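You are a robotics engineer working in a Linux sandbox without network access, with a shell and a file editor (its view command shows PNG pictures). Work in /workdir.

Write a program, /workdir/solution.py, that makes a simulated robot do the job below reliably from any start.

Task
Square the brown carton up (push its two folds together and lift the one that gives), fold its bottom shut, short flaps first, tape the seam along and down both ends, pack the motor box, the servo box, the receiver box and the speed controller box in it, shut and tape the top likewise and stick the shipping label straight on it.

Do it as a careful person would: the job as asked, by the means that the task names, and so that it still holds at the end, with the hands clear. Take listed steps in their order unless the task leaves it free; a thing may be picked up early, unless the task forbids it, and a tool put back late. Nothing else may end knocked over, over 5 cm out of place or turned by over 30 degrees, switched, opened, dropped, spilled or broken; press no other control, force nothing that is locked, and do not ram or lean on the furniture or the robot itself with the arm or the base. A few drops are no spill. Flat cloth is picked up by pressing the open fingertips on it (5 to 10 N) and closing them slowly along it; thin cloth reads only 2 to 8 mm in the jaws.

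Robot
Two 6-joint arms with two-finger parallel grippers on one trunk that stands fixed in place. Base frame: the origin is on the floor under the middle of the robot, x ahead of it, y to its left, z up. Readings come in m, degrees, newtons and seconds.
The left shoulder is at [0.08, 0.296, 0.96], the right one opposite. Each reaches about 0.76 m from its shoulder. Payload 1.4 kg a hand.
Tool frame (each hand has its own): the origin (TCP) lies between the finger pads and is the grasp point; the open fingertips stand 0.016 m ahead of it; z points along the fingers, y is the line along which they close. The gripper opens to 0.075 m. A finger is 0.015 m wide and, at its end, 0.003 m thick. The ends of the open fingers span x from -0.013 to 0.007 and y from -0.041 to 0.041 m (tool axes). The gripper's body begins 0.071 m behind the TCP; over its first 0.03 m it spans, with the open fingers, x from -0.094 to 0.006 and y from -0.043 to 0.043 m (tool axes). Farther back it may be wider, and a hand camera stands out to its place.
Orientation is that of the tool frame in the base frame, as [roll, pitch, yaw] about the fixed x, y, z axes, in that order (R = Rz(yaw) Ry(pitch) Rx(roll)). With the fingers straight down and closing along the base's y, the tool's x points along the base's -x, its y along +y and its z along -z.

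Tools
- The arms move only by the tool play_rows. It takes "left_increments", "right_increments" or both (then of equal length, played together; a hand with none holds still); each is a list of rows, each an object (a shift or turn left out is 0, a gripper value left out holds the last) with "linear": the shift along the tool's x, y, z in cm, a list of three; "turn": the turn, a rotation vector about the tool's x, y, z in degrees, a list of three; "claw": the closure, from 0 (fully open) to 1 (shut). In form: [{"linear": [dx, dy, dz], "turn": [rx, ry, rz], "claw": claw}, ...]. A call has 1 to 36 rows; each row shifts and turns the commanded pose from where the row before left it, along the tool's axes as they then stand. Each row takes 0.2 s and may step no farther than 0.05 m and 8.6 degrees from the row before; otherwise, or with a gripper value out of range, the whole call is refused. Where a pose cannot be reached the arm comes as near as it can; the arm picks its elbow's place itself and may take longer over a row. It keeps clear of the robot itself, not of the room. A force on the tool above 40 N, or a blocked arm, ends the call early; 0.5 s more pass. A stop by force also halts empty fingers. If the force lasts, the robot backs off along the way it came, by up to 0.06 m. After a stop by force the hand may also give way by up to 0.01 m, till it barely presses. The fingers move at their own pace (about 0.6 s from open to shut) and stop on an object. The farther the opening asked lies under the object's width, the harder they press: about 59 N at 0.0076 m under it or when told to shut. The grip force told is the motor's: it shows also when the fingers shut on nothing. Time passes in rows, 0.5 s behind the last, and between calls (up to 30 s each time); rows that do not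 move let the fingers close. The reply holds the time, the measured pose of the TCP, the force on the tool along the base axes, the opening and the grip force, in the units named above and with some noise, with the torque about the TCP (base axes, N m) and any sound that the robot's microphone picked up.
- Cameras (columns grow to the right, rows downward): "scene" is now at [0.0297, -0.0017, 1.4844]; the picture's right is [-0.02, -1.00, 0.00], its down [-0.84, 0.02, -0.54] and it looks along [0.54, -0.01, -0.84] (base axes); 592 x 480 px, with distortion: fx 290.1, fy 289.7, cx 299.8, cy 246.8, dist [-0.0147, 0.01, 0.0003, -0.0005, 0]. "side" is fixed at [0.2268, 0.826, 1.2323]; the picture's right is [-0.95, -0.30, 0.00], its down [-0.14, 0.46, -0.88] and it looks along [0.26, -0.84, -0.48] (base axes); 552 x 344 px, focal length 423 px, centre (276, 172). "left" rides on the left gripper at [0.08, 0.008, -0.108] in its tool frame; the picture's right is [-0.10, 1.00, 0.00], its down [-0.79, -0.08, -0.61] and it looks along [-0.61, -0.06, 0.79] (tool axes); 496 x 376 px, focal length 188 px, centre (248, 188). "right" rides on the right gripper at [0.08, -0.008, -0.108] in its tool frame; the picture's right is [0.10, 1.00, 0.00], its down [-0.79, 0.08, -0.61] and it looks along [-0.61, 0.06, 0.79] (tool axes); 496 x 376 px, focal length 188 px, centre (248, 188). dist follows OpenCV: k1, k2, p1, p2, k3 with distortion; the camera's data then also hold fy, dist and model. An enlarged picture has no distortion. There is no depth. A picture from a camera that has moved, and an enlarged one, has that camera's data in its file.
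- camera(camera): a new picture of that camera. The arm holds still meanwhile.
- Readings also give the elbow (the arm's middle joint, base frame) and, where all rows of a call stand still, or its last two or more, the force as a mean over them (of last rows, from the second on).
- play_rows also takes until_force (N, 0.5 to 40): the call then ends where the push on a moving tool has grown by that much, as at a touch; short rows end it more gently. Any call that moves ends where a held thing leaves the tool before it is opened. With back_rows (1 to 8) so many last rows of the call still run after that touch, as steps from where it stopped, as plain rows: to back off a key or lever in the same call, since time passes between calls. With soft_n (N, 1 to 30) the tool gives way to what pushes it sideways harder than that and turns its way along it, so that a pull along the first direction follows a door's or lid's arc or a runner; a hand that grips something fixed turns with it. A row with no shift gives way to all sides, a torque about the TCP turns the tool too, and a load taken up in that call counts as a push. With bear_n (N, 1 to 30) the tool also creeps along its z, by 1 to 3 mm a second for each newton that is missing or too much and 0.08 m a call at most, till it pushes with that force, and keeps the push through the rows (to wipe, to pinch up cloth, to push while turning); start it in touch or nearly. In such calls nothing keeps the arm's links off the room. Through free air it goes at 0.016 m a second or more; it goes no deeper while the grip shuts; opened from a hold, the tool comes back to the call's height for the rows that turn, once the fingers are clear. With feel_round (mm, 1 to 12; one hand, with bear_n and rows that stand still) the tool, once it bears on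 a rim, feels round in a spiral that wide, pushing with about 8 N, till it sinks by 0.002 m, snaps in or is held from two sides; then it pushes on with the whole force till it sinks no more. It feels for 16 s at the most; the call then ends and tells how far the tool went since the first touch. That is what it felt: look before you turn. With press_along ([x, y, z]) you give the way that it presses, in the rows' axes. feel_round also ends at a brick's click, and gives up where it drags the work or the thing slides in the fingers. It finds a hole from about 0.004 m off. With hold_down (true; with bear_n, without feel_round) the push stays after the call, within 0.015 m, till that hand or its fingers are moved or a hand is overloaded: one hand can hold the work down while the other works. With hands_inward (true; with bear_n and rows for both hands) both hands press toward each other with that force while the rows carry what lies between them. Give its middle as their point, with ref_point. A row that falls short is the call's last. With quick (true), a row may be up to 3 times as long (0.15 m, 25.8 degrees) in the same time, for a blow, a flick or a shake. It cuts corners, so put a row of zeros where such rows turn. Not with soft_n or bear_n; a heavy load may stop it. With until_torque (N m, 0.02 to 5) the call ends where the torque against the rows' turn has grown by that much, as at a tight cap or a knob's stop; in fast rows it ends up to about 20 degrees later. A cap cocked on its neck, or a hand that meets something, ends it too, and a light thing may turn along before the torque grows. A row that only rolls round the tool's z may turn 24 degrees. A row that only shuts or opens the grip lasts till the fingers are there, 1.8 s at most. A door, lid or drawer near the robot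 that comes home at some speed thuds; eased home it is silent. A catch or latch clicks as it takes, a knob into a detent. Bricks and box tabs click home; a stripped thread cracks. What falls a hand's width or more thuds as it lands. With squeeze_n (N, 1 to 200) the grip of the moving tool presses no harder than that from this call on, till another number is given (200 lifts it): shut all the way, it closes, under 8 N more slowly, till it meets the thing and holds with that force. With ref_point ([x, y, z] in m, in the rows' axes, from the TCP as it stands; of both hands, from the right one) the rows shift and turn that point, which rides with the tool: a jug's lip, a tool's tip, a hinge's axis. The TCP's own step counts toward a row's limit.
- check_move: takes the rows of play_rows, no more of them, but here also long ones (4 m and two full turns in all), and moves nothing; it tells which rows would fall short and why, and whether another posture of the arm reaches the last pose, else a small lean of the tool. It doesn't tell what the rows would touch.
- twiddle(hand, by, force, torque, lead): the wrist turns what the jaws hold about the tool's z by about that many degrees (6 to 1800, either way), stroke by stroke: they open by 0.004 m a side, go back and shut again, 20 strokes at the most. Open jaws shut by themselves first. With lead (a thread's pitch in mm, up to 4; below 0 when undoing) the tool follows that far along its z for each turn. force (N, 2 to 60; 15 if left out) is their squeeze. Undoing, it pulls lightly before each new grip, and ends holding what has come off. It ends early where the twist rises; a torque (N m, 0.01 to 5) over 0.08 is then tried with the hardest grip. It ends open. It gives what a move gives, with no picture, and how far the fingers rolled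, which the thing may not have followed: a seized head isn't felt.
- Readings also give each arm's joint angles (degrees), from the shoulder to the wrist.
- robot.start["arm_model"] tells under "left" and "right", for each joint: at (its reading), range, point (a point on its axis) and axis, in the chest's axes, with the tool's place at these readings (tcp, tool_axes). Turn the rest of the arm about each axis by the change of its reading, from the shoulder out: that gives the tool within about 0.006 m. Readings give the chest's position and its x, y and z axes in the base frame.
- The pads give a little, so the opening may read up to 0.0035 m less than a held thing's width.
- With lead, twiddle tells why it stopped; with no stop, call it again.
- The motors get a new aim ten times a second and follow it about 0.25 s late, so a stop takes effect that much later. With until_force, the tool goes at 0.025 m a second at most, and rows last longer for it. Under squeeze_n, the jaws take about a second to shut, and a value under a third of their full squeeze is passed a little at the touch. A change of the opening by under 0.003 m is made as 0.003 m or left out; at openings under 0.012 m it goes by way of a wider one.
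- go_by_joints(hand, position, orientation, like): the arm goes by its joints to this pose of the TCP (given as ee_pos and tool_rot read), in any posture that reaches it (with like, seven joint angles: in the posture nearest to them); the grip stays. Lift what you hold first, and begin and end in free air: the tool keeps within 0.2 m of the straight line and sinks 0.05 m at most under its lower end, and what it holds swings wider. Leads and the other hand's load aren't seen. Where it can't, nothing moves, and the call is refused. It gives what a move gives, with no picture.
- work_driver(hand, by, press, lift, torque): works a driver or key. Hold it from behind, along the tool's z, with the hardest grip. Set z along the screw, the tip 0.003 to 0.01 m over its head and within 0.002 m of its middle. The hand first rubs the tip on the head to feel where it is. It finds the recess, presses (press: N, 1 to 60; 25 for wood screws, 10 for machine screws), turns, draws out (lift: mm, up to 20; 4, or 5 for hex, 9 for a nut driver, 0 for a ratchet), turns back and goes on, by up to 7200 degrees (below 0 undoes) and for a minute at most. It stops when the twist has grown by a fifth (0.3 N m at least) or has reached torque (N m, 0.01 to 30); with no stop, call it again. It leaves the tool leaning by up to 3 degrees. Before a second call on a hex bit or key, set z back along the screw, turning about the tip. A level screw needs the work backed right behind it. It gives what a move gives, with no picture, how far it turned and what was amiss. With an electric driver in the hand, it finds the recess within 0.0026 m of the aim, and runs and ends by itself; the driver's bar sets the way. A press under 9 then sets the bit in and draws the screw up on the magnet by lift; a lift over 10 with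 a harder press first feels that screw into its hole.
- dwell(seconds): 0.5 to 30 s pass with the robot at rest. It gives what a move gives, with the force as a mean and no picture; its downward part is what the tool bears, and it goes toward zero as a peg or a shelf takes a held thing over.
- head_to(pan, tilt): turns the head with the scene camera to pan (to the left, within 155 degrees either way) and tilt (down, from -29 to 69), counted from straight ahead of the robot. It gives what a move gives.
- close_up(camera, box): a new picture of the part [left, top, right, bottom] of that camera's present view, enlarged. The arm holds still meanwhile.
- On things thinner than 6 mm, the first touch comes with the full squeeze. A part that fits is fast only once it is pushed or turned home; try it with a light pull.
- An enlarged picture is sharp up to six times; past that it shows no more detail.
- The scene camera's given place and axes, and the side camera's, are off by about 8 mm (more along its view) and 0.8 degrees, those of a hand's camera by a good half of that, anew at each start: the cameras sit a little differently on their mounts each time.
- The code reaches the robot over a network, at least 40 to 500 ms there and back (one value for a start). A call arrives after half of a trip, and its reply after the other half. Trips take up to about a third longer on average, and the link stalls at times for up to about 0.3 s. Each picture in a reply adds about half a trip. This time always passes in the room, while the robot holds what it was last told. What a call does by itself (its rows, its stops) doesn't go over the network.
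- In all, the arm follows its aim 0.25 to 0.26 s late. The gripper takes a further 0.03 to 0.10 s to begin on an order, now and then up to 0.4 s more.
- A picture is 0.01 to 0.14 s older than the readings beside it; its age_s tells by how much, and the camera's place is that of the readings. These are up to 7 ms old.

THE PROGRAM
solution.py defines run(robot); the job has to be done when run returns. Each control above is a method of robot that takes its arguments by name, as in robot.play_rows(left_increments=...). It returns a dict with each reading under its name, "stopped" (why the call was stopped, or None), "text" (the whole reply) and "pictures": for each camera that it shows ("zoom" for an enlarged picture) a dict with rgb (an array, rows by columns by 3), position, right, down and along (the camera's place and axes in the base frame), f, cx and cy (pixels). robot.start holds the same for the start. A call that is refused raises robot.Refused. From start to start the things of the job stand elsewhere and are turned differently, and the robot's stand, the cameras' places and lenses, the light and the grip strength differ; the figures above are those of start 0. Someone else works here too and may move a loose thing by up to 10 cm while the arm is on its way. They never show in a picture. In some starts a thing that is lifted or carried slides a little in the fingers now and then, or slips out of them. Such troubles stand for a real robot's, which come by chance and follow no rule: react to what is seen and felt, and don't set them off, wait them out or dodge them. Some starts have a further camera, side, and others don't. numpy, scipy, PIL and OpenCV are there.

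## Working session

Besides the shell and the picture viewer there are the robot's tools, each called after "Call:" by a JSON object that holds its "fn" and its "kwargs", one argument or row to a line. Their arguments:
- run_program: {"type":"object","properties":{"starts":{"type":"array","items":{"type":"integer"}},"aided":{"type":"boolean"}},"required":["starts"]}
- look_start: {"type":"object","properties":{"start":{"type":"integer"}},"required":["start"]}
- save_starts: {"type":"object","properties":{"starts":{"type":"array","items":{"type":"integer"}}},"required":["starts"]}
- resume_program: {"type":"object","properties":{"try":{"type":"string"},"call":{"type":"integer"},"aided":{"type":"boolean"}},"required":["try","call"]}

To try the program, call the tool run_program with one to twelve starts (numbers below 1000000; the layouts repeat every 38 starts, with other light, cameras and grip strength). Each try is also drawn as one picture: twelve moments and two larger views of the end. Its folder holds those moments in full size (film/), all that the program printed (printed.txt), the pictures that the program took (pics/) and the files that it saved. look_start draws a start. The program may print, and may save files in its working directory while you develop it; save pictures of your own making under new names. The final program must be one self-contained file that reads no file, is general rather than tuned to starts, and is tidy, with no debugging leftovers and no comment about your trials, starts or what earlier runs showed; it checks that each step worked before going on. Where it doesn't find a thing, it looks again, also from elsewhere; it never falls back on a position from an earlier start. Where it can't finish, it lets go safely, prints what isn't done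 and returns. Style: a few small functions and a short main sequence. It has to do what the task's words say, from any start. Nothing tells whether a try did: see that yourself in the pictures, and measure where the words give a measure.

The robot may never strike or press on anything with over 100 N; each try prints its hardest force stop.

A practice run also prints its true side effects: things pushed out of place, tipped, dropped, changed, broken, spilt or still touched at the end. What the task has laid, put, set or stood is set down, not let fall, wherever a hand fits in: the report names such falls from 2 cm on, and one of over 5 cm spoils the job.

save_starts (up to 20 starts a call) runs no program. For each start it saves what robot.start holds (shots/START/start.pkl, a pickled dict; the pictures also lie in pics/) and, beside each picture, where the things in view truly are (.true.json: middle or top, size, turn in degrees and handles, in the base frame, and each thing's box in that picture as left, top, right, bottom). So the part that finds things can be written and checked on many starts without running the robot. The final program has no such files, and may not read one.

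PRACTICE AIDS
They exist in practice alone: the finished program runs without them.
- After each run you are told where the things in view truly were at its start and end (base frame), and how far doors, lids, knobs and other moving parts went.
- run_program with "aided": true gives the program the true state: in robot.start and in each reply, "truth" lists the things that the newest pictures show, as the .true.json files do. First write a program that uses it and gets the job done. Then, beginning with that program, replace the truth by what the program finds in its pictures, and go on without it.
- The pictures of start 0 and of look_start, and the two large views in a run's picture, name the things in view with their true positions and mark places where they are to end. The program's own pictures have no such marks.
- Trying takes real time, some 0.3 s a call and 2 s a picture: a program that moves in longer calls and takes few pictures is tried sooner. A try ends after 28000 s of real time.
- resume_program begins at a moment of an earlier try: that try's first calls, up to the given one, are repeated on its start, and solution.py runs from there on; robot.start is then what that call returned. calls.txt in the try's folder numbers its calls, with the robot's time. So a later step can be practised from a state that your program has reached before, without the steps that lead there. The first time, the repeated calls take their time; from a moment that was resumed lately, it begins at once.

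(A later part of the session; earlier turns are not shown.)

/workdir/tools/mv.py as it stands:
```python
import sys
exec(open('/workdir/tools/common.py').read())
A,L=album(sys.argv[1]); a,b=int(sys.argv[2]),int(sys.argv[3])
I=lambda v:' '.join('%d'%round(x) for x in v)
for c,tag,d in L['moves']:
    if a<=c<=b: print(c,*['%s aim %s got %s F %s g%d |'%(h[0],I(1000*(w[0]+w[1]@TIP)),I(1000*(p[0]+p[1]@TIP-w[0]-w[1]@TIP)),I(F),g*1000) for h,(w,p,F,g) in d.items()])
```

```bash
cd /workdir; cat src/body.py | head -0; cat src/rig.py src/carton.py
```

```text
def between(a, b, t):
    return a[0] + (b[0] - a[0]) * t, a[1] @ Rotation.from_rotvec(t * turn_of(a[1].T @ b[1]), degrees=True).as_matrix()


def jacobian(hand, q, point):
    """How a point of the tool (in tool axes) shifts for each joint's turn, in metres a radian."""
    def place(q):
        p, R = pose_at(hand, q)
        return p + R @ point
    return np.column_stack([place(q + 0.01 * d) - place(q) for d in np.eye(6)]) / np.radians(0.01)


def nudged(hand, pose, by):
    """A pose after the joints have turned by so many degrees."""
    q = joints_for(hand, *pose)
    p, R = pose_at(hand, q + by)
    return pose[0] + p - pose_at(hand, q)[0], R


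def loaded(hand, pose, force, point=TIP):
    """The aim that leaves the soft arm at this pose while it pushes with this force."""
    if not np.any(force):
        return pose
    return nudged(hand, pose, np.degrees(jacobian(hand, joints_for(hand, *pose), point).T @ force / STIFFNESS))


def at(place, R, point=TIP):
    """The tool pose that brings a point of the tool to a place."""
    return place - R @ point, R


def up(pose, by):
    return pose[0] + by * Z, pose[1]


def drawn_back(pose, by):
    return pose[0] - by * pose[1][:, 2], pose[1]


def sag(hand, q):
    """How far the links give under their own weight, as degrees in each joint."""
    (elbow, _), (knuckle, _), (wrist, _), (p, R) = links(hand, q + np.vstack([np.zeros(6), 0.01 * np.eye(6)]))
    energy = (5.9 * (p + R @ vec(-0.035, 0, -0.1)) + 4.4 * wrist + 9.8 * knuckle + 11.8 * elbow)[:, 2]
    return FLEX * (energy[1:] - energy[0]) / np.radians(0.01)


def true_pose(hand, q, error):
    """Where the tool is for a posture (with its sag), given the joints' zero errors and the arm's shift in millimetres."""
    p, R = pose_at(hand, q + error[:6])
    return p + error[6:] / 1000, R


def remounted(pic, error, read=(np.zeros(3), LEVEL), true=(np.zeros(3), LEVEL)):
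    """A picture whose camera is corrected for the error of its mount (degrees, millimetres) and of the hand that bears it."""
    turn = true[1] @ Rotation.from_rotvec(error[:3], degrees=True).as_matrix() @ read[1].T
    position = true[0] + true[1] @ (read[1].T @ (vec(*pic["position"]) - read[0]) + error[3:] / 1000)
    return dict(pic, position=position, **{key: turn @ pic[key] for key in ("right", "down", "along")})


class Rig:
    """The robot, with its poses and pictures corrected by the calibration, and what it knows of the things round it."""

    def __init__(self, robot):
        self.robot, self.reply, self.view = robot, robot.start, None
        self.error = {hand: np.zeros(9) for hand in HANDS}
        self.mount = {camera: np.zeros(6) for camera in HANDS + ("scene",)}
        self.sent = {hand: self.read(hand) for hand in HANDS}
        self.seen, self.things, self.load = {}, {"table": [TABLE_BLOCK]}, {hand: () for hand in HANDS}
        self.edges = self.carton = self.roll = self.station = self.seam = self.home = self.rest = None
        self.taken, self.heard, self.ready = {}, "", False
        self.weight = {hand: (0.0, TIP) for hand in HANDS}

    def read(self, hand):
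        return vec(*self.reply[hand + "_ee_pos"]), Rotation.from_euler("xyz", self.reply[hand + "_tool_rot"], degrees=True).as_matrix()

    def posture(self, hand, pose):
        q = joints_for(hand, *pose)
        return q + sag(hand, q)

    def joints(self, hand, pose):
        """The joint readings (and the sag) that go with a true pose."""
        return joints_for(hand, pose[0] - self.error[hand][6:] / 1000, pose[1]) - self.error[hand][:6]

    def pose(self, hand):
        return true_pose(hand, self.posture(hand, self.read(hand)), self.error[hand])

    def aim(self, hand):
        pose = true_pose(hand, self.posture(hand, self.sent[hand]), self.error[hand])
        return loaded(hand, pose, -self.weight[hand][0] * Z, self.weight[hand][1])

    def order(self, hand, pose):
        q = self.joints(hand, loaded(hand, pose, self.weight[hand][0] * Z, self.weight[hand][1]))
        if margin(q) < -5:
            raise Trouble("the %s hand cannot reach %s" % (hand, pose[0].round(2)))
        return pose_at(hand, q - sag(hand, q))

    def tip(self, hand):
        p, R = self.pose(hand)
        return p + R @ TIP

    def force(self, hand):
        return vec(*self.reply[hand + "_contact_force"])

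    def gap(self, hand):
        return self.reply[hand + "_finger_gap"]

    def move(self, ways, step=0.035, turn=7.0, claw=None, **options):
        """Leads one or both hands through way points, in step with each other. Tells whether it ran to the end."""
        count = max(len(way) for way in ways.values())
        ways = {hand: [self.sent[hand]] + [self.order(hand, way[min(k, len(way) - 1)]) for k in range(count)] for hand, way in ways.items()}
        poses = {hand: [] for hand in ways}
        for k in range(count):
            rows = int(np.ceil(max([1.0] + [max(np.linalg.norm(w[k + 1][0] - w[k][0]) / step,
                                                np.linalg.norm(turn_of(w[k][1].T @ w[k + 1][1])) / turn) for w in ways.values()])))
            for hand, w in ways.items():
                poses[hand] += [between(w[k], w[k + 1], (i + 1) / rows) for i in range(rows)]
        for first in range(0, len(poses[hand]), 36):
            call, before = {}, dict(self.sent)
            for hand in ways:
                call[hand + "_increments"] = rows = []
                for p, R in poses[hand][first:first + 36]:
                    p0, R0 = self.sent[hand]
                    rows.append({"linear": (100 * R0.T @ (p - p0)).tolist(), "turn": turn_of(R0.T @ R).tolist()})
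                    if claw is not None:
                        rows[-1]["claw"] = float(claw)
                    self.sent[hand] = p, R
            try:
                self.reply = self.robot.play_rows(**call, **options)
            except self.robot.Refused as refusal:
                self.sent = before
                raise Trouble("a move was refused (%s)" % refusal)
            self.heard += "".join(self.reply["text"].partition("heard:")[2].splitlines()[:1])
            if self.reply["stopped"] or "out of reach" in self.reply["text"]:
                self.sent.update({hand: self.read(hand) for hand in (HANDS if self.reply["stopped"] else ways)})
                return False
        return True

    def settle(self, goals):
        """Makes up for what the joints' friction has left of the way to a pose in free air."""
        return self.move({hand: [nudged(hand, self.aim(hand), self.joints(hand, goal) - self.joints(hand, self.pose(hand)))] for hand, goal in goals.items()})

    def grip(self, hand, opening, **options):
        return self.move({hand: [self.aim(hand)]}, claw=1 - opening / OPEN, **options)

    def balls(self, hand, q=None, gap=None):
        q = self.joints(hand, self.pose(hand)) if q is None else q
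        balls = arm_balls(hand, q + self.error[hand][:6], self.gap(hand) if gap is None else gap, self.load[hand])
        return balls + np.r_[self.error[hand][6:] / 1000, 0]

    def room(self, hand, gap=None, but=()):
        """A function that tells how much room the arm has in given postures, with all else as it stands now."""
        other = self.balls(OTHER[hand])[0] + (0, 0, 0, 0.012)
        blocks = FIXED + [block for name, parts in self.things.items() if name not in but for block in parts]
        return lambda q: clearance(self.balls(hand, q, gap), blocks, None if OTHER[hand] in but else other)

    def ease(self, hand, poses, gap=None, but=()):
        """The least room or reach that the arm has left in these poses."""
        postures = np.array([self.joints(hand, pose) for pose in poses])
        spare = leeway(postures)
        return spare if spare < 0 else min(spare, self.room(hand, gap, but)(postures).min())

    def route(self, hand, goal, gap=None):
        self.order(hand, goal)
        way = find_route(self.joints(hand, self.aim(hand)), self.joints(hand, goal), self.room(hand, max(self.gap(hand), gap or 0)))
        return [true_pose(hand, q, self.error[hand]) for a, b in zip(way, way[1:]) for q in stride(a, b, 6.0)[1:]]

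    def travel(self, hand, goal, then=(), opening=None):
        """Takes a hand through free air to a pose, and straight on through further ones."""
        claw = None if opening is None else 1 - opening / OPEN
        way = self.route(hand, goal, opening) + list(then)
        if not self.move({hand: way}, step=0.045, turn=8.0, claw=claw):
            raise Trouble("the %s arm was stopped on its way" % hand)
        if np.linalg.norm(self.pose(hand)[0] - way[-1][0]) > 0.007 and not self.weight[hand][0]:
            self.sent[hand] = self.order(hand, self.pose(hand))
            self.move({hand: way[-1:]})

    def picture(self, camera, place=None, half=None):
        """A new picture, enlarged round a place if one is given, with a mask of what the arms leave to be seen."""
        if place is None:
            pic = self.robot.camera(camera=camera)["pictures"][camera]
        else:
            box = frame_round(self.view if camera == "scene" else self.picture(camera), place, half)
            pic = self.robot.close_up(camera=camera, box=box.tolist())["pictures"]["zoom"]
        pic = remounted(pic, self.mount[camera], *([] if camera == "scene" else [self.read(camera), self.pose(camera)]))
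        pic["shown"] = np.ones(pic["rgb"].shape[:2], np.uint8)
        for ball in np.concatenate([self.balls(hand)[0] for hand in HANDS]):
            if pixel_size(pic, ball[:3]) * pic["f"] > 0.04 + ball[3]:
                cv2.circle(pic["shown"], np.int32(project(pic, ball[:3])[0]).tolist(), int((ball[3] + 0.003) / pixel_size(pic, ball[:3])), 0, -1)
        return pic


def carton_axes(yaw, roll):
    """Columns: along the seam, toward the bottom end, and across. Roll 0 lies with the bottom end to the seam's left."""
    return rot(Z, yaw) @ rot(X, roll)


def carton_panels(x, roll):
    """The four walls, the four bottom flaps and the four top flaps, long ones first, for place, yaw, shear and flap angles."""
    s, u, w = carton_axes(x[2], roll).T
    d = sind(x[3]) * w - cosd(x[3]) * s
    middle = vec(x[0], x[1], TABLE + {90: 0.1265, 270: 0.0525}.get(roll, 0.0035 + 0.075 * sind(x[3])))
    sides = [(k * 0.075 * d, s, 0.105, k * w, 0.0505) for k in (-1, 1)] + [(k * 0.105 * s, d, 0.075, k * np.cross(u, d), 0.047) for k in (-1, 1)]
    walls = [(middle + m + 0.00175 * out, half * t, high * u) for m, t, half, out, high in sides]
    flaps = []
    for (end, (m, t, half, out, high)), angle in zip(itertools.product((1, -1), sides), x[4:]):
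        leaf = 0.0378 * (end * u * cosd(angle) - out * sind(angle))
        flaps.append((middle + m + 0.00175 * out + end * high * u + leaf, (half - 0.003) * t, leaf))
    return np.array(walls + flaps)


def spot_shear(pic, x):
    """The shear of the lying carton whose upper wall is at x, from the dark, dashed cut edges of its near short flaps."""
    grey = np.log(cv2.GaussianBlur(np.float32(pic["rgb"].mean(axis=2)), (0, 0), 0.6) + 15)
    s, drop = rot(Z, x[2]) @ X, sind(x[3]) * Z
    rim = vec(*x[:2], TABLE + 0.0035) + 0.15 * drop - 0.1226 * np.cross(s, Z)
    aside = np.array([end + play + step for step in (-0.004, 0, 0.004) for end in (-0.1068, 0.1068) for play in (-0.002, 0, 0.002)])

    def score(shear):
        points = rim + np.outer(np.linspace(0.04, 0.145, 106), cosd(shear) * s - drop) + aside[:, None, None] * s
        left, on, right = np.split(cv2.remap(grey, np.float32(project(pic, points) - 0.5), None, cv2.INTER_LINEAR), 3)
        return np.abs(on[:, 4:] - on[:, :-4]).mean() + ((left + right) / 2 - on).mean()
    return max(np.arange(36.0, 116), key=score)
```

```bash
cd /workdir; cat src/fold.py
```

```text
def stance(rig, height=TABLE):
    """The carton's middle at a height, the direction of its seam and the level direction to the right of that."""
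    s = rot(Z, rig.carton[2]) @ X
    return vec(*rig.carton[:2], height), s, np.cross(s, Z)


def expect(rig, place=None, yaw=None, roll=None, angles={}):
    """Notes how the carton should stand after a move. angles: new values of shear and flaps by their index."""
    x = rig.carton.copy()
    x[:2], x[2] = x[:2] if place is None else place[:2], x[2] if yaw is None else yaw
    x[list(angles)] = list(angles.values())
    note_carton(rig, x, rig.roll if roll is None else roll)


def come_to_carton(rig, poses, openings={}):
    """Takes one or both hands to poses near the carton, and makes sure that it is still there."""
    for hand in sorted(poses, reverse=True):
        rig.travel(hand, poses[hand], opening=openings.get(hand, 0))
    before = rig.carton
    if follow_carton(rig, 0.11) > 0.012:
        raise Trouble("the carton has been moved")
    note_carton(rig, before, rig.roll)


def drag_flat(rig, goal):
    """Slides the flat carton toward a goal under two fingertips, as upright as the reach allows, lest they dig in."""
    start = rig.carton

    def tip(hand, part, height=0.0, force=0 * Z):
        x = start + part * (goal - start)
        place = vec(*x[:2], TABLE + 0.009 + height) + rot(Z, x[2] - start[2]) @ spots[hand]
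        return loaded(hand, at(place, leaning(180 - splay * SIDE[hand], tilt, 0)), force)
    found = []
    for (splay, tilt), near, shift, turn in itertools.product(((0, 10), (0, 20), (20, 30), (45, 38)), (0, 0.03, 0.06), (0, -0.04, 0.04), (0, -20, 20)):
        spots = {hand: vec(-near, shift, 0) + 0.085 * SIDE[hand] * rot(Z, turn) @ Y for hand in HANDS}
        if (np.abs(np.array(list(spots.values())) @ rot(Z, start[2]))[:, :2] < (0.16, 0.11)).all():
            room = 0.012
            for part in (0, 0.35, 0.7, 1):
                balls = [rig.balls(hand, rig.joints(hand, tip(hand, part)), 0) for hand in HANDS]
                room = min(room, clearance(balls[0], [], balls[1][0])[0] / 2, *[rig.ease(hand, [tip(hand, part), tip(hand, part, 0.04)], 0, ["table", "carton", OTHER[hand]]) for hand in HANDS])
                found += [(room + 0.01 * part - tilt / 9000 - near / 90, spots, splay, tilt, part)] * (part > 0)
    _, spots, splay, tilt, part = max(found, key=lambda f: f[0])
    come_to_carton(rig, {hand: tip(hand, 0, 0.04) for hand in HANDS})
    pull = {hand: 6 * unit(tip(hand, part)[0] - tip(hand, 0)[0] + 1e-6) - 8 * Z for hand in HANDS}
    ways = {hand: [tip(hand, 0, 0.008), tip(hand, 0, 0, -8 * Z), *[tip(hand, t * part, 0, pull[hand]) for t in np.linspace(0.1, 1, 7)],
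                   tip(hand, part, 0, -4 * Z), tip(hand, part, 0.04)] for hand in HANDS}
    end = start + part * (goal - start)
    expect(rig, end, end[2])
    must(rig, ways, step=0.012)


def lay_straight(rig):
    def straight():
        x = find_carton(rig)
        return np.abs(x[:2] - goal[:2]).max() < 0.025 and abs(x[2] - 90) < 8 and squaring_room(rig, x) > min(0.003, squaring_room(rig, goal) - 0.015)
    goal = flat_goal(rig)
    persist(rig, straight, lambda: drag_flat(rig, goal), "the flat carton does not come to lie straight", 6)


def fold_tips(x, off, height=0.0):
    """Poses of the shut fingertips so far outside the flat carton's two folds."""
    axes = rot(Z, x[2] - 90)
    return {hand: at(vec(*x[:2], TABLE + 0.002 + height) + SIDE[hand] * (0.18 + off) * axes[:, 1], axes @ rot(Z, swing) @ rot(X, tilt) @ DOWN)
            for hand, swing, tilt in (("left", 10, -40), ("right", 0, 53))}


def push_folds(rig, higher):
    """Pushes the two folds together, lifts the right one, and leads it on past square so that the creases take a set."""
    middle, s, n = stance(rig)
    level, stop = rot(Z, rig.carton[2] - 90) @ DOWN, fold_tips(rig.carton, 0)["left"][1]
    off = {"left": 0.007, "right": 0.02}
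    come_to_carton(rig, {hand: fold_tips(rig.carton, off[hand], 0.035)[hand] for hand in HANDS})
    must(rig, {hand: [fold_tips(rig.carton, off[hand], height)[hand] for height in (0.008, -0.004)] for hand in HANDS}, step=0.005)
    floor = {hand: rig.tip(hand)[2] + 0.00013 * rig.force(hand)[2] for hand in HANDS}
    anchor = vec(*rig.tip("left")[:2], floor["left"])

    def left(force):
        return loaded("left", at(anchor, stop), -force * unit(0.6 * s + Z))

    def right(angle, tilt, lift, force, beyond=0.0):
        place = anchor - (0.21 + 0.15 * cosd(angle) + beyond) * s + (0.15 * sind(angle) + floor["right"] - floor["left"] + lift) * Z
        return loaded("right", at(place, rot(n, tilt) @ level), force)

    def pushing(*steps):
        return {"left": [left(6 + 0.5 * push) for _, push, _, _ in steps],
                "right": [right(angle, tilt, lift, push * unit((0.21 + 0.15 * cosd(angle)) * s - (0.15 * sind(angle) + lift) * Z)) for angle, push, tilt, lift in steps]}
    # the fold gives only to a fingertip that meets it between its two layers
    lift = higher
    for beyond in (0.027, 0.019, 0.012, 0.005):
        must(rig, {"left": [left(8)], "right": [right(0, 53, lift, 0 * Z, beyond)]})
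        lift += 0.8 * (floor["right"] + higher - rig.tip("right")[2])
    must(rig, {"right": [right(0, 53, lift, 0 * Z, -0.003)]}, step=0.004)
    expect(rig, middle + 0.07 * s, angles={3: 85})
    must(rig, pushing((2, 8, 53, 0.001), (2, 16, 53, 0.016), (5, 20, 55, 0.026), (15, 17, 55, 0.021), (30, 11, 55, 0.016), (45, 7, 55, 0.016)), step=0.008)
    if not rig.move(pushing((60, 5, 55, 0.011), (75, 4, 50, 0.006), (90, 4, 45, 0.001), (100, 4, 40, -0.002)), step=0.008, until_force=22):
        rig.move({"right": [right(angle, 53, 0.016, 0 * Z) for angle in (60, 45, 30, 15)] + [right(0, 53, 0.01, 0 * Z, 0.03)]}, step=0.012)
        expect(rig, middle, angles={3: 2})
        raise Trouble("the fold has not given")
    must(rig, {"right": [right(100, 35, 0.002, 3 * s - 8 * Z, 0.006)]}, step=0.004)
    must(rig, {"left": [at(anchor + 0.02 * s + 0.03 * Z, stop), at(anchor + 0.06 * s + 0.1 * Z, rot(n, 10) @ stop)]})
    park(rig, ["left"])
    must(rig, {"right": [right(angle, 35, 0.002, 3 * s - 8 * Z, 0.006) for angle in (110, 120, 130, 142)]}, step=0.008)
    rig.reply = rig.robot.dwell(seconds=15)
    must(rig, {"right": [right(angle, 35, 0.005, -8 * Z, 0.006) for angle in range(140, 79, -10)] + [right(80, 35, 0.04, 0 * Z, 0.02)]}, step=0.012)


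def rack(rig, last):
    """Leads the upper wall over to an angle under one fingertip, holds it there and lets it come back."""
    middle, s, _ = stance(rig)
    first = rig.carton[3]

    def top(angle, height=0.0, force=0 * Z):
        place = middle + (0.075 * cosd(first) + 0.04 - 0.15 * cosd(angle)) * s + (0.15 * sind(angle) + 0.007 + height) * Z
        return loaded("left", at(place, leaning(160, 20, 0)), force)
    rig.travel("left", top(first, 0.04), opening=0)
    must(rig, {"left": [top(angle, 0, 2 * np.sign(last - first) * s - 8 * Z) for angle in np.linspace(first, last, 9)]}, step=0.008)
    rig.reply = rig.robot.dwell(seconds=15)
    must(rig, {"left": [top(angle, 0.002, -8 * Z) for angle in np.linspace(last, 88, 8)] + [top(88, 0.04)]}, step=0.01)


def square_up(rig):
    heights, angles = itertools.cycle((0.006, 0.0045, 0.0075)), itertools.chain([112], itertools.count(146, 4))

    def act():
        if rig.carton[3] < 8:
            lay_straight(rig)
            push_folds(rig, next(heights))
        else:
            rack(rig, min(next(angles), 160))
    persist(rig, lambda: find_carton(rig, [(3, np.arange(2, 110, 2))])[3] > 83, act, "the carton does not square up", 6)


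def wall_tip(hand, place, yaw, off=0.0, force=0.0):
    """A shut fingertip at an end wall. The right hand turns along, or the finger's flank would meet the wall."""
    out, swing = SIDE[hand] * rot(Z, yaw) @ X, (yaw - 90) * (hand == "right")
    return loaded(hand, at(place + (0.1126 + off) * out, leaning(105 * SIDE[hand] + swing / 2, 45, 20 + swing)), -force * out)


def carry(rig, way, goal, roll):
    """Takes the carton by its end walls between two fingertips, on which it can turn, and leads them through places and yaws."""
    def tips(*steps):
        return {hand: [up(wall_tip(hand, *where, off, force), max(off - 0.015, 0)) for where, off, force in steps] for hand in HANDS}
    # till its bottom is taped, the carton shears under a firm pinch
    pinch = 15 if rig.carton[4:6].min() > 85 else 10
    come_to_carton(rig, first_of(tips((way[0], 0.032, 0))))
    must(rig, tips((way[0], 0.012, 0), (way[0], -0.002, 0), (way[0], 0, pinch)), step=0.006)
    must(rig, tips((way[1], 0, pinch)), step=0.005)
    if np.linalg.norm(rig.tip("left") - rig.tip("right")) > 0.203:
        expect(rig, goal, way[-1][1], roll)
    else:
        way = way[:1] * 3
    must(rig, tips(*[(where, 0, pinch) for where in way[2:]], (way[-1], 0, 0), (way[-1], 0.025, 0)), step=0.012)


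def slide_way(start, yaw, goal, goal_yaw):
    return [(start + (vec(*goal[:2], start[2]) - start) * t, yaw + (goal_yaw - yaw) * t) for t in np.linspace(0, 1, 7)]


def move_carton(rig, goal, yaw, slack=0.012, twist=4):
    """Slides and turns the standing carton to a place."""
    def there():
        x = find_carton(rig)
        return np.linalg.norm(x[:2] - goal) < slack and abs(x[2] - yaw) < twist

    def act():
        carry(rig, slide_way(stance(rig, HINGE[rig.roll] - 0.025)[0], rig.carton[2], goal, yaw), goal, rig.roll)
    persist(rig, there, act, "the carton does not come to its place")


def tip_over(rig, goal):
    """Rolls the carton a quarter turn away from the robot, over its far edge, and slides it to a place."""
    near, high, depth, tall = {90: (0.055, 0.155, 0.0785, 0.1265), 180: (0.035, 0.0865, 0.0525, 0.0785)}[rig.roll]
    middle, s, n = stance(rig, TABLE + high)
    back, foot = near + depth, max(0.33, rig.edges[0] + 0.03)
    way = [(middle - near * n, rig.carton[2])]
    if abs(rig.carton[2] - 90) > 15:
        way = slide_way(*way[0], vec(foot + 0.01, goal[1]), 90)
    (start, yaw), balance = way[-1], np.degrees(np.arctan2(back, high))
    arc = [vec(foot + high * sind(t) - back * cosd(t), goal[1], TABLE + high * cosd(t) + back * sind(t))
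           for t in np.r_[np.linspace(0, balance, 5)[1:], np.linspace(balance, 90, 5)[1:]]]
    way += [(vec(*(start + (arc[3] - start) * t)[:2], p[2] + 0.008 * t), yaw + (90 - yaw) * t) for t, p in zip((0.08, 0.38, 0.7, 1), arc)]
    # the edge may have stayed behind, so the arc runs out wide
    way += [(p + 0.009 * k * X, 90) for k, p in enumerate(arc[4:])] + [(arc[-1] + vec(0.03, 0, -0.005), 90), (vec(goal[0] + high - tall, goal[1], arc[-1][2] - 0.002), 90)]
    carry(rig, way, goal, rig.roll + 90)


def flap_way(rig, goal, hand, splay, pitch):
    """Poses at the lying carton's upper long flap as it rolls onto its far end. The hand turns along from the given pitch on."""
    middle, s, n = stance(rig)
    foot, way = middle + 0.126 * n, []
    grip = -0.23 * n - 0.075 * cosd(rig.carton[3]) * s + (0.005 + 0.15 * sind(rig.carton[3])) * Z
    for roll in (0, pitch / 2, *np.linspace(pitch, 90, 7)):
        part = max(roll - pitch, 0) / (90 - pitch)
        turn = rot(Z, part * (90 - rig.carton[2]))
        place = foot + part * (vec(goal[0] - 0.0785, goal[1], TABLE) - foot) + 0.014 * (part > 0) * Z + turn @ rot(s, roll) @ grip
        way.append((place, turn @ rot(s, max(roll, pitch)) @ frame(cosd(splay) * n - sind(splay) * SIDE[hand] * s, x=SIDE[hand] * s)))
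    return [drawn_back(way[0], 0.06), *way, up(way[-1], -0.012)]


def raise_by_flap(rig, goal):
    """Lifts the lying carton's near end on one finger till its flap can be gripped, and stands it on its far end."""
    if rig.carton[3] < 73:
        square_up(rig)
    ways = [(hand, flap_way(rig, goal, hand, splay, pitch), pitch) for hand in HANDS for splay in (45, 30) for pitch in (28, 36, 44)]
    hand, way, _ = max(ways, key=lambda w: min(rig.ease(*w[:2], 0.04, ["carton"]), 0.018) - w[2] / 1500)
    come_to_carton(rig, {hand: way[0]}, {hand: 0.04})
    must(rig, {hand: way[1:4]}, step=0.012)
    rig.grip(hand, 0)
    expect(rig, goal, 90, 90)
    must(rig, {hand: way[4:]}, step=0.015, turn=4)
    rig.grip(hand, 0.04)
    must(rig, {hand: [drawn_back(way[-1], 0.07)]})


def roll_to(rig, roll, goal):
    def there():
        find_carton(rig, rolls=[roll - 90, roll])
        return rig.roll == roll
    persist(rig, there, lambda: (tip_over if rig.roll else raise_by_flap)(rig, goal), "the carton does not tip over")


def unshear(rig):
    """Takes the standing carton by its two short flaps, and sets them square to its sides."""
    def grips(*steps):
        return {hand: [at(place + height * Z + 0.1068 * SIDE[hand] * rot(Z, yaw) @ X, rot(Z, yaw + skew - 90) @ rot(Y, -30) @ DOWN)
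                       for place, yaw, skew, height in steps] for hand in HANDS}
    now = stance(rig, HINGE[90] + 0.025)[0], rig.carton[2], rig.carton[3] - 90
    goal = vec(*rolling_place(rig), now[0][2]), 90
    come_to_carton(rig, first_of(grips((*now, 0.07))), {hand: OPEN for hand in HANDS})
    must(rig, grips((*now, 0)), step=0.015)
    must(rig, grips((*now, 0)), claw=1)
    expect(rig, *goal, angles={3: 90, 6: 0, 7: 0})
    must(rig, grips((*now, 0.006), (*goal, -now[2] / 3, 0.006)), step=0.01, turn=3)
    rig.reply = rig.robot.dwell(seconds=5)
    must(rig, grips((*goal, 0, 0.006), (*goal, 0, 0.001)), step=0.005, turn=3)
    must(rig, grips((*goal, 0, 0.001)), claw=0.5)
    must(rig, grips((*goal, 0, 0.07)), step=0.02)


def set_square(rig):
    """Sees to it that the open carton stands square and straight before the robot."""
    def square():
        x = find_carton(rig)
        return abs(x[3] - 90) < 5 and abs(x[2] - 90) < 12 and np.linalg.norm(x[:2] - rolling_place(rig)) < 0.03
    if rig.roll == 90 and rig.carton[6:8].max() < 45:
        persist(rig, square, lambda: unshear(rig), "the carton does not stay square")
    else:
        move_carton(rig, rolling_place(rig) if rig.roll == 90 else packing_place(rig), 90, 0.03, 12)


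def stand_up(rig):
    roll_to(rig, 90, rolling_place(rig))
    set_square(rig)


def flap_spot(hinge, inward, angle, radius, off):
    """A place so far along a flap that is folded in by an angle, and so far off its outer face."""
    return hinge + radius * (sind(angle) * inward + cosd(angle) * Z) + off * (sind(angle) * Z - cosd(angle) * inward)


def short_tips(rig, *steps):
    """Poses of both hands' open fingers at the short flaps. steps: angle, lean, radius and distance from the flap."""
    top, s, _ = stance(rig, HINGE[rig.roll] - 0.0035)
    return {hand: [at(flap_spot(top - 0.105 * inward, inward, angle, radius, off), frame(inward * sind(lean) - Z * cosd(lean), x=-inward))
                   for angle, lean, radius, off in steps] for hand in HANDS for inward in [-SIDE[hand] * s]}


def first_of(ways):
    return {hand: way[0] for hand, way in ways.items()}


def upper_flaps(rig, kind):
    """The indices of the upper pair of long (0) or short (2) flaps among the carton's values."""
    return [(4 if rig.roll == 90 else 8) + kind + k for k in (0, 1)]


def flap_angles(rig, kind, low, high):
    return find_carton(rig, [(k, np.arange(low, high, 3.0)) for k in upper_flaps(rig, kind)])[upper_flaps(rig, kind)]


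def expect_flaps(rig, kind, angle):
    expect(rig, angles=dict.fromkeys(upper_flaps(rig, kind), angle))


def fold_short_flaps(rig):
    """Folds both short flaps in, far past level, and holds them there till they stay about level."""
    def act():
        set_square(rig)
        least = rig.carton[upper_flaps(rig, 2)].min()
        under = [(-80, 40, 0.115, 0.01), (-80, 40, 0.075, 0.01), (-70, 40, 0.065, 0.012)] if least < -25 else [(least, 40, 0.066, 0.03)]
        fold = [(angle, 40, 0.058, 0.006) for angle in (-45, -20, 0, 20, 45, 70, 90) if angle > least - 6]
        over = [(110, 40, 0.058), (125, 36, 0.055)] + ([(150, 28, 0.05), (158, 18, 0.05)] if rig.roll == 90 else [(140, 30, 0.05), (152, 24, 0.05)])
        come_to_carton(rig, first_of(short_tips(rig, *under)), {hand: OPEN for hand in HANDS})
        must(rig, short_tips(rig, *under, *fold[:1]), step=0.02)
        expect_flaps(rig, 2, 86)
        must(rig, short_tips(rig, *fold[1:]), step=0.013)
        if min(rig.force(hand)[2] for hand in HANDS) > 14:
            expect_flaps(rig, 2, 20)
            raise Trouble("the short flaps jam")
        must(rig, short_tips(rig, *[(*step, 0.006) for step in over]), step=0.015)
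        rig.reply = rig.robot.dwell(seconds=15)
        must(rig, short_tips(rig, *[(*step, 0.012) for step in over[::-1]], (90, 40, 0.058, 0.012), (65, 40, 0.058, 0.012), (30, 40, 0.07, 0.04)), step=0.02)
    persist(rig, lambda: flap_angles(rig, 2, -75, 110).min() > 72, act, "the short flaps do not stay down", 3)


def spread_short_flaps(rig):
    """Bends the short top flaps outward, so that a hand can get in."""
    def act():
        least = rig.carton[10:].max()
        inside = short_tips(rig, (least, 40, 0.058, -0.034))
        come_to_carton(rig, {hand: up(way[0], 0.035) for hand, way in inside.items()}, {hand: OPEN for hand in HANDS})
        steps = [(angle, 40, 0.058, off) for angle, off in ((0, -0.022), (-20, -0.014), (-40, -0.008), (-60, -0.005), (-80, -0.005), (-100, -0.005), (-112, -0.005))]
        must(rig, {hand: inside[hand] + way for hand, way in short_tips(rig, *[step for step in steps if step[0] < least + 10]).items()}, step=0.015)
        expect_flaps(rig, 2, -62)
        rig.reply = rig.robot.dwell(seconds=3)
        must(rig, short_tips(rig, *[(angle, 40, 0.058, -0.008) for angle in (-100, -80, -60)], (-55, 40, 0.058, -0.04)), step=0.02)
    persist(rig, lambda: flap_angles(rig, 2, -90, 30).max() < -48, act, "the top flaps do not stay open", 3)


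def spread_long_flaps(rig):
    """Bends the long top flaps a little outward, one hand against the other, so that the short ones will pass between them."""
    def tips(*steps):
        top, s, n = stance(rig, HINGE[rig.roll])
        return {hand: [at(flap_spot(top - 0.0768 * inward + 0.005 * along, inward, angle, radius, off), rot(Z, swing) @ frame(along * sind(40) - Z * cosd(40), x=-along))
                       for angle, radius, off in steps] for hand, inward, along, swing in (("left", -n, -s, 25), ("right", n, s, 0))}

    def act():
        come_to_carton(rig, first_of(tips((0, 0.11, -0.022))))
        must(rig, tips((0, 0.058, -0.022), *[(angle, 0.058, -0.005) for angle in (0, -15, -30, -48)]), step=0.01)
        expect_flaps(rig, 0, -18)
        rig.reply = rig.robot.dwell(seconds=3)
        must(rig, tips((-20, 0.058, -0.005), (0, 0.058, -0.01), (0, 0.11, -0.015)), step=0.015)
    persist(rig, lambda: flap_angles(rig, 0, -36, 20).max() < -2, act, "the long top flaps do not stay open", 3)


def long_tip(rig, hand, angle, radius=0.061, off=0.004, push=0.0, down=0.0):
    """A hand's aim at its long flap: the left with one open finger, the right with the shut ones."""
    top, s, n = stance(rig, HINGE[rig.roll])
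    inward, lean = SIDE[hand] * n, rot(Z, -120) @ s
    R = frame(n * sind(25) - Z * cosd(25), x=-s) if hand == "left" else frame(-lean * sind(55) - Z * cosd(55), x=lean)
    point = TIP + 0.039 * np.sign(R[:, 1] @ n) * (hand == "left") * Y
    return loaded(hand, at(flap_spot(top - 0.0768 * inward, inward, angle, radius, off), R, point), push * inward - down * Z, point)


def crease_long_flaps(rig):
    """Folds each long flap down while the other hand steadies the carton. They spring back about half way."""
    tip = functools.partial(long_tip, rig)
    arc = ((8, 3.5, 0), (24, 5.5, 1), (40, 5, 3), (58, 3, 4.5), (75, 1.5, 6))
    first = min(0, *rig.carton[upper_flaps(rig, 0)])
    come_to_carton(rig, {hand: tip(hand, first, 0.07, 0.038 + first / 2000) for hand in HANDS}, {"left": OPEN})
    must(rig, {hand: [tip(hand, first, radius, 0.02), tip(hand, 0, radius)] for hand, radius in (("left", 0.061), ("right", 0.028))}, step=0.02)
    expect_flaps(rig, 0, 55)
    must(rig, {"left": [tip("left", angle, push=push, down=down) for angle, push, down in arc] + [tip("left", 90, 0.066, down=10)],
               "right": [tip("right", 0, 0.028, push=push) for _, push, _ in arc] + [tip("right", 0, 0.028)]}, step=0.006)
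    must(rig, {"right": [tip("right", 0, 0.028, 0.012), tip("right", 0, off=0.012), tip("right", 0)]}, step=0.02)
    must(rig, {"right": [tip("right", angle, push=push, down=down) for angle, push, down in arc] + [tip("right", 90, 0.056, down=7)],
               "left": [tip("left", 90, 0.066, push=push, down=10) for _, push, _ in arc] + [tip("left", 90, 0.066, down=7)]}, step=0.008)
    rig.reply = rig.robot.dwell(seconds=10)
    must(rig, {hand: [up(rig.pose(hand), 0.075)] for hand in HANDS})


def fold_long_flaps(rig):
    def act():
        move_carton(rig, rig.station, rig.seam)
        crease_long_flaps(rig)
    persist(rig, lambda: flap_angles(rig, 0, -30, 90).min() > 38, act, "the long flaps do not fold")
```

```bash
cd /workdir; python3 tools/mv.py 126_start17 374 389
```

```text
377 r aim 318 6 933 got 0 -3 0 F 3 2 0 g0 |
378 l aim 427 1 933 got 0 3 1 F -4 3 -1 g0 |
380 l aim 489 4 866 got -18 -2 2 F -14 5 6 g0 | r aim 256 3 866 got 23 5 10 F 4 0 4 g0 |
382 l aim 434 1 933 got 0 3 -2 F -1 0 -4 g0 | r aim 311 6 933 got 1 -3 0 F 0 0 -2 g0 |
383 l aim 82 546 1004 got 5 18 -2 F 0 2 -3 g0 |
384 l aim 82 546 1004 got -2 -13 2 F 0 -4 -2 g0 |
386 r aim 82 -546 1004 got 1 -4 -1 F 1 -6 3 g0 |
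```

```bash
cd /workdir; sed -n 372,392p runs/126_start17/calls.txt | cut -c1-250; ls runs/126_start17/pics | tail -12; cat src/look.py
```

```text
372 1050.8 s play_rows
373 1058.9 s play_rows
374 1059.2 s close_up
375 1063.8 s close_up
376 1075.5 s play_rows
377 1078.0 s play_rows
378 1083.8 s play_rows
379 1084.2 s close_up
380 1089.2 s play_rows
381 1093.1 s dwell
382 1095.7 s play_rows
383 1101.6 s play_rows
384 1102.8 s play_rows
385 1110.9 s play_rows
386 1113.3 s play_rows
387 1113.6 s close_up
388 1117.2 s close_up
389 1133.3 s close_up
425_zoom.json
425_zoom.png
426_zoom.json
426_zoom.png
430_zoom.json
430_zoom.png
439_zoom.json
439_zoom.png
440_zoom.json
440_zoom.png
441_zoom.json
441_zoom.png


def panel_block(panel):
    middle, u, v = panel
    return middle, np.column_stack([unit(u), unit(v), unit(np.cross(u, v))]), vec(np.linalg.norm(u), np.linalg.norm(v), 0.002)


def note(rig, name, found):
    """Remembers where a thing is, and the blocks that the arms must keep out of."""
    rig.seen[name] = found
    if name == "tape gun":
        rig.things[name] = [(found[0] + found[1] @ middle, found[1], half) for middle, half in GUN_BLOCKS]
    elif name == "label":
        rig.things["feeder"] = [(found[0] + found[1] @ vec(0.015, 0, -0.037), found[1], vec(0.073, 0.06, 0.039))]
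    else:
        rig.things[name] = [found]
    return found


def park(rig, hands=HANDS):
    for hand in hands:
        if np.abs(joints_for(hand, *rig.pose(hand)) - AWAY).max() > 8:
            rig.travel(hand, pose_at(hand, AWAY))


def table_views(rig):
    park(rig)
    return [rig.picture("scene", vec(x, y, TABLE), 0.36) for x, y in ((0.43, -0.22), (0.47, 0.1), (0.47, 0.45))]


def other_views(rig):
    """Pictures of the whole table, from the head and then from each hand."""
    yield from table_views(rig)
    for x, y in itertools.product((0.3, 0.68), (-0.3, -0.05, 0.2, 0.5)):
        yield rig.picture("scene", vec(x, y, TABLE), 0.26)
    for hand, y in itertools.product(HANDS, (0.35, 0.1)):
        rig.travel(hand, (vec(0.3, y * SIDE[hand], 1.02), rot(Y, -20) @ DOWN))
        pic = rig.picture(hand)
        park(rig)
        yield pic


def find(rig, name, pictures=None):
    """Looks for the gun, the label or a box: in the pictures given or where it was last, and then elsewhere."""
    spot = {"tape gun": spot_gun, "label": spot_label}.get(name, lambda pic: spot_box(pic, name))
    if pictures is None:
        pictures = [rig.picture("scene", rig.things.get(name, [rig.seen[name]])[0][0], 0.24 if name == "tape gun" else 0.16)]
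    for pic in itertools.chain(pictures, other_views(rig)):
        found = spot(pic)
        if found is not None:
            return note(rig, name, found)
    raise Trouble("the %s is not to be seen" % name)


def note_carton(rig, x, roll):
    rig.carton, rig.roll = x, roll
    rig.things["carton"] = [panel_block(panel) for panel in carton_panels(x, roll)]


def carton_edges(rig, reach):
    place = vec(*rig.carton[:2], TABLE + 0.05)
    return Edges(rig.picture("scene", place, 0.26 + reach / 2), place)


def fit_carton(rig, edges, reach, turn, free=(), rolls=None):
    """How well the carton's edges are borne out, with its values and roll, for the best fit near those expected."""
    def moved(x, way):
        # a lying carton is fitted by its upper wall, which is best seen, so that this stays in place as the shear is tried
        return np.r_[x[:2] + way * (roll == 0) * 0.075 * cosd(x[3]) * vec(cosd(x[2]), sind(x[2])), x[2:]]

    def shape(x):
        return carton_panels(moved(x, 1), roll)
    starts, fits = [rig.carton.copy() for _ in range(4 if free else 1)], []
    for (index, values), k in itertools.product(free, (1, 2, 3)):
        starts[k][index] = values[(len(values) - 1) * (k - 1) * 2 // 5]
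    for roll in rolls or [rig.roll]:
        x, score, share = edges.fit(shape, [moved(x, -1) for x in starts], reach, turn, free)
        if free and roll == 0 and x[3] > 40:
            x = edges.fit(shape, [np.r_[x[:3], spot_shear(edges.pic, x), x[4:]]], 0.01, 2)[0]
        fits.append((score, share, moved(x, 1), roll))
    return max(fits, key=lambda f: f[0])[1:]


def find_carton(rig, free=(), rolls=None):
    """Looks at the carton with the arms out of the way. free: index and trial values of its shear or flaps."""
    park(rig)
    if rig.carton[3] > 60 and all(index != 3 for index, _ in free):
        free = [(3, np.arange(86, 95, 2) if rig.carton[4:6].min() > 85 else np.arange(56, 111, 2)), *free]
    fits = []
    for reach, turn, enough in ((0.04, 15, 0.09), (0.15, 50, 0.065), (0.25, 90, 0.05)):
        fits.append(fit_carton(rig, carton_edges(rig, reach), reach, turn, free, rolls))
        share, x, roll = max(fits, key=lambda f: f[0])
        if share > enough and (reach > 0.04 or np.linalg.norm(x[:2] - rig.carton[:2]) < 0.03):
            note_carton(rig, x, roll)
            return x
    raise Trouble("the carton does not stand as it should")


def follow_carton(rig, reach):
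    """Looks at the carton past the arms, and tells how far it has shifted."""
    before, edges = rig.carton, carton_edges(rig, reach)
    near, far = fit_carton(rig, edges, 0.01, 4), fit_carton(rig, edges, reach, 10)
    share, x, roll = far if far[0] > max(1.5 * near[0], 0.03) else near
    if share > 0.025:
        note_carton(rig, x, roll)
    return np.linalg.norm(rig.carton[:2] - before[:2])


def survey(rig):
    pictures = table_views(rig)
    table = next(filter(None, (spot_table(rig.picture("scene", vec(0.5, 0.1, TABLE), half)) for half in (0.8, 0.7, 0.9))), None)
    if table is None:
        raise Trouble("the table and its instruction card are not to be seen")
    rig.edges, card = table
    for name in ("tape gun", "label", *BOXES):
        find(rig, name, pictures)
    middle = vec(0.47, 0.1, TABLE)
    note_carton(rig, Edges(pictures[1], middle).fit(lambda x: carton_panels(x, 0), [np.r_[middle[:2], 90, 2, np.zeros(8)]], 0.17, 180)[0], 0)
    rig.things["card"], rig.things["bench"] = [card], side_bench(*rig.edges[:2])
    rig.things.pop("unknown", None)


def fingertip_misfit(pic, pose, gap, pixels):
    """In millimetres."""
    tips = pose[0] + ((FINGER[:4].mean(axis=0) + gap / 2 * Y) * [(1, -1, 1), (1, 1, 1)]) @ pose[1].T
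    return ((project(pic, tips) - pixels) * 1000 * pixel_size(pic, pose[0])).ravel()


def show_fingers(rig, hand):
    """Shows the open fingers to the head camera in many postures, and sets the hand's own camera by them."""
    sightings = []
    for posture in SHOWN:
        rig.travel(hand, pose_at(hand, vec(*posture)), opening=OPEN)
        pose, gap = rig.pose(hand), rig.gap(hand)
        pic = rig.picture("scene", pose[0], 0.11)
        pixels = spot_fingertips(pic, pose, gap, 36)
        if pixels is not None:
            sightings.append((hand, rig.posture(hand, rig.read(hand)), pic, gap, pixels))
        if not rig.mount[hand].any():
            own = rig.picture(hand, pose[0] + pose[1] @ TIP, 0.065)
            pixels = spot_fingertips(own, pose, gap, 14)
            if pixels is not None:
                rig.mount[hand] = least_squares(lambda e: np.r_[fingertip_misfit(remounted(own, e, pose, pose), pose, gap, pixels) / 0.3,
                                                                e / CAMERA_DOUBT * 2], np.zeros(6)).x
    park(rig, [hand])
    if len(sightings) < 7:
        raise Trouble("the %s fingers are not to be seen" % hand)
    return sightings


def adjust(rig, sightings, touches):
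    """Fits the head camera's place and the arms' errors to the fingertips seen and the table felt."""
    def misfit(x):
        error = dict(zip(HANDS, x[6:].reshape(2, 9)))
        seen = [fingertip_misfit(remounted(pic, x[:6]), true_pose(hand, q, error[hand]), *rest) for hand, q, pic, *rest in sightings]
        felt = [1000 * (lowest(true_pose(hand, q, error[hand])) - height) for hand, q, height in touches]
        usual = [1000 * (true_pose(hand, q + sag(hand, q), error[hand])[0] - pose_at(hand, q)[0]) - USUAL_SHIFT for hand in HANDS for q in [USUAL]]
        return np.r_[np.ravel(seen) / 0.6, np.ravel(felt) / 0.6, np.ravel(usual) / 2.5, x / np.r_[CAMERA_DOUBT, ARM_DOUBT, ARM_DOUBT]]
    x = least_squares(misfit, np.zeros(24), method="lm").x
    x = least_squares(misfit, x, loss="soft_l1", f_scale=2, max_nfev=8).x
    rig.mount["scene"], rig.error = x[:6], dict(zip(HANDS, x[6:].reshape(2, 9)))


def lowest(pose):
    """The height of the lowest corner of the shut fingertips."""
    return pose[0][2] + (np.vstack([FINGER[:4], FINGER[:4] * (1, -1, 1)]) @ pose[1][2]).min()


def table_spots(rig, wish, edge=0.04):
    """Places on the table, the nearest to a wish first."""
    front, right, left = rig.edges
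    spots = np.array(list(itertools.product(np.arange(front + edge, 0.66, 0.015), np.arange(right + edge, left - edge, 0.015), [TABLE])))
    return spots[np.argsort(np.linalg.norm(spots[:, :2] - wish[:2], axis=1))]


def feel_down(rig, hand, pose, first):
    """Lowers the hand in small steps from so far over a pose till it bears on something. Tells how far the arm has given."""
    rig.move({hand: [up(pose, first)]})
    idle = rig.force(hand)[2]
    for height in np.arange(first - 0.0025, -0.026, -0.0025):
        if rig.reply["stopped"]:
            break
        rig.move({hand: [up(pose, height)]})
        if rig.force(hand)[2] > idle + 8:
            return 0.0012 * (rig.force(hand)[2] - idle) * np.sum((pose[0][:2] - (0.06, 0.3 * SIDE[hand])) ** 2)
    raise Trouble("the table is not to be felt")


def touch_table(rig, hand, wish):
    """Sets the shut fingertips lightly on a free spot of the table. Tells the posture and the height that it stands for."""
    for spot in table_spots(rig, wish):
        pose = at(spot, rot(Z, heading(spot - vec(0.06, 0.3 * SIDE[hand], 0))) @ rot(Y, -120 * max(wish[0] - 0.4, 0)) @ DOWN)
        if rig.ease(hand, [pose, up(pose, 0.05)], 0, ["table"]) > 0.03:
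            rig.travel(hand, up(pose, 0.05), opening=0)
            give = feel_down(rig, hand, pose, 0.018)
            touch = hand, rig.posture(hand, rig.read(hand)), TABLE - give
            rig.move({hand: [up(pose, 0.05)]})
            return [touch]
    return []


def calibrate(rig):
    rig.reply = rig.robot.head_to(pan=10, tilt=55)
    rig.things["unknown"] = UNKNOWN
    park(rig)
    rig.view = rig.picture("scene")
    sightings = [sighting for hand in HANDS for sighting in show_fingers(rig, hand)]
    adjust(rig, sightings, [])
    survey(rig)
    touches = []
    for hand in HANDS:
        touches += touch_table(rig, hand, vec(0.3, 0.33 * SIDE[hand])) + touch_table(rig, hand, vec(0.58, 0.15 * SIDE[hand]))
        park(rig, [hand])
    adjust(rig, sightings, touches)
    survey(rig)
    rig.ready = True
```

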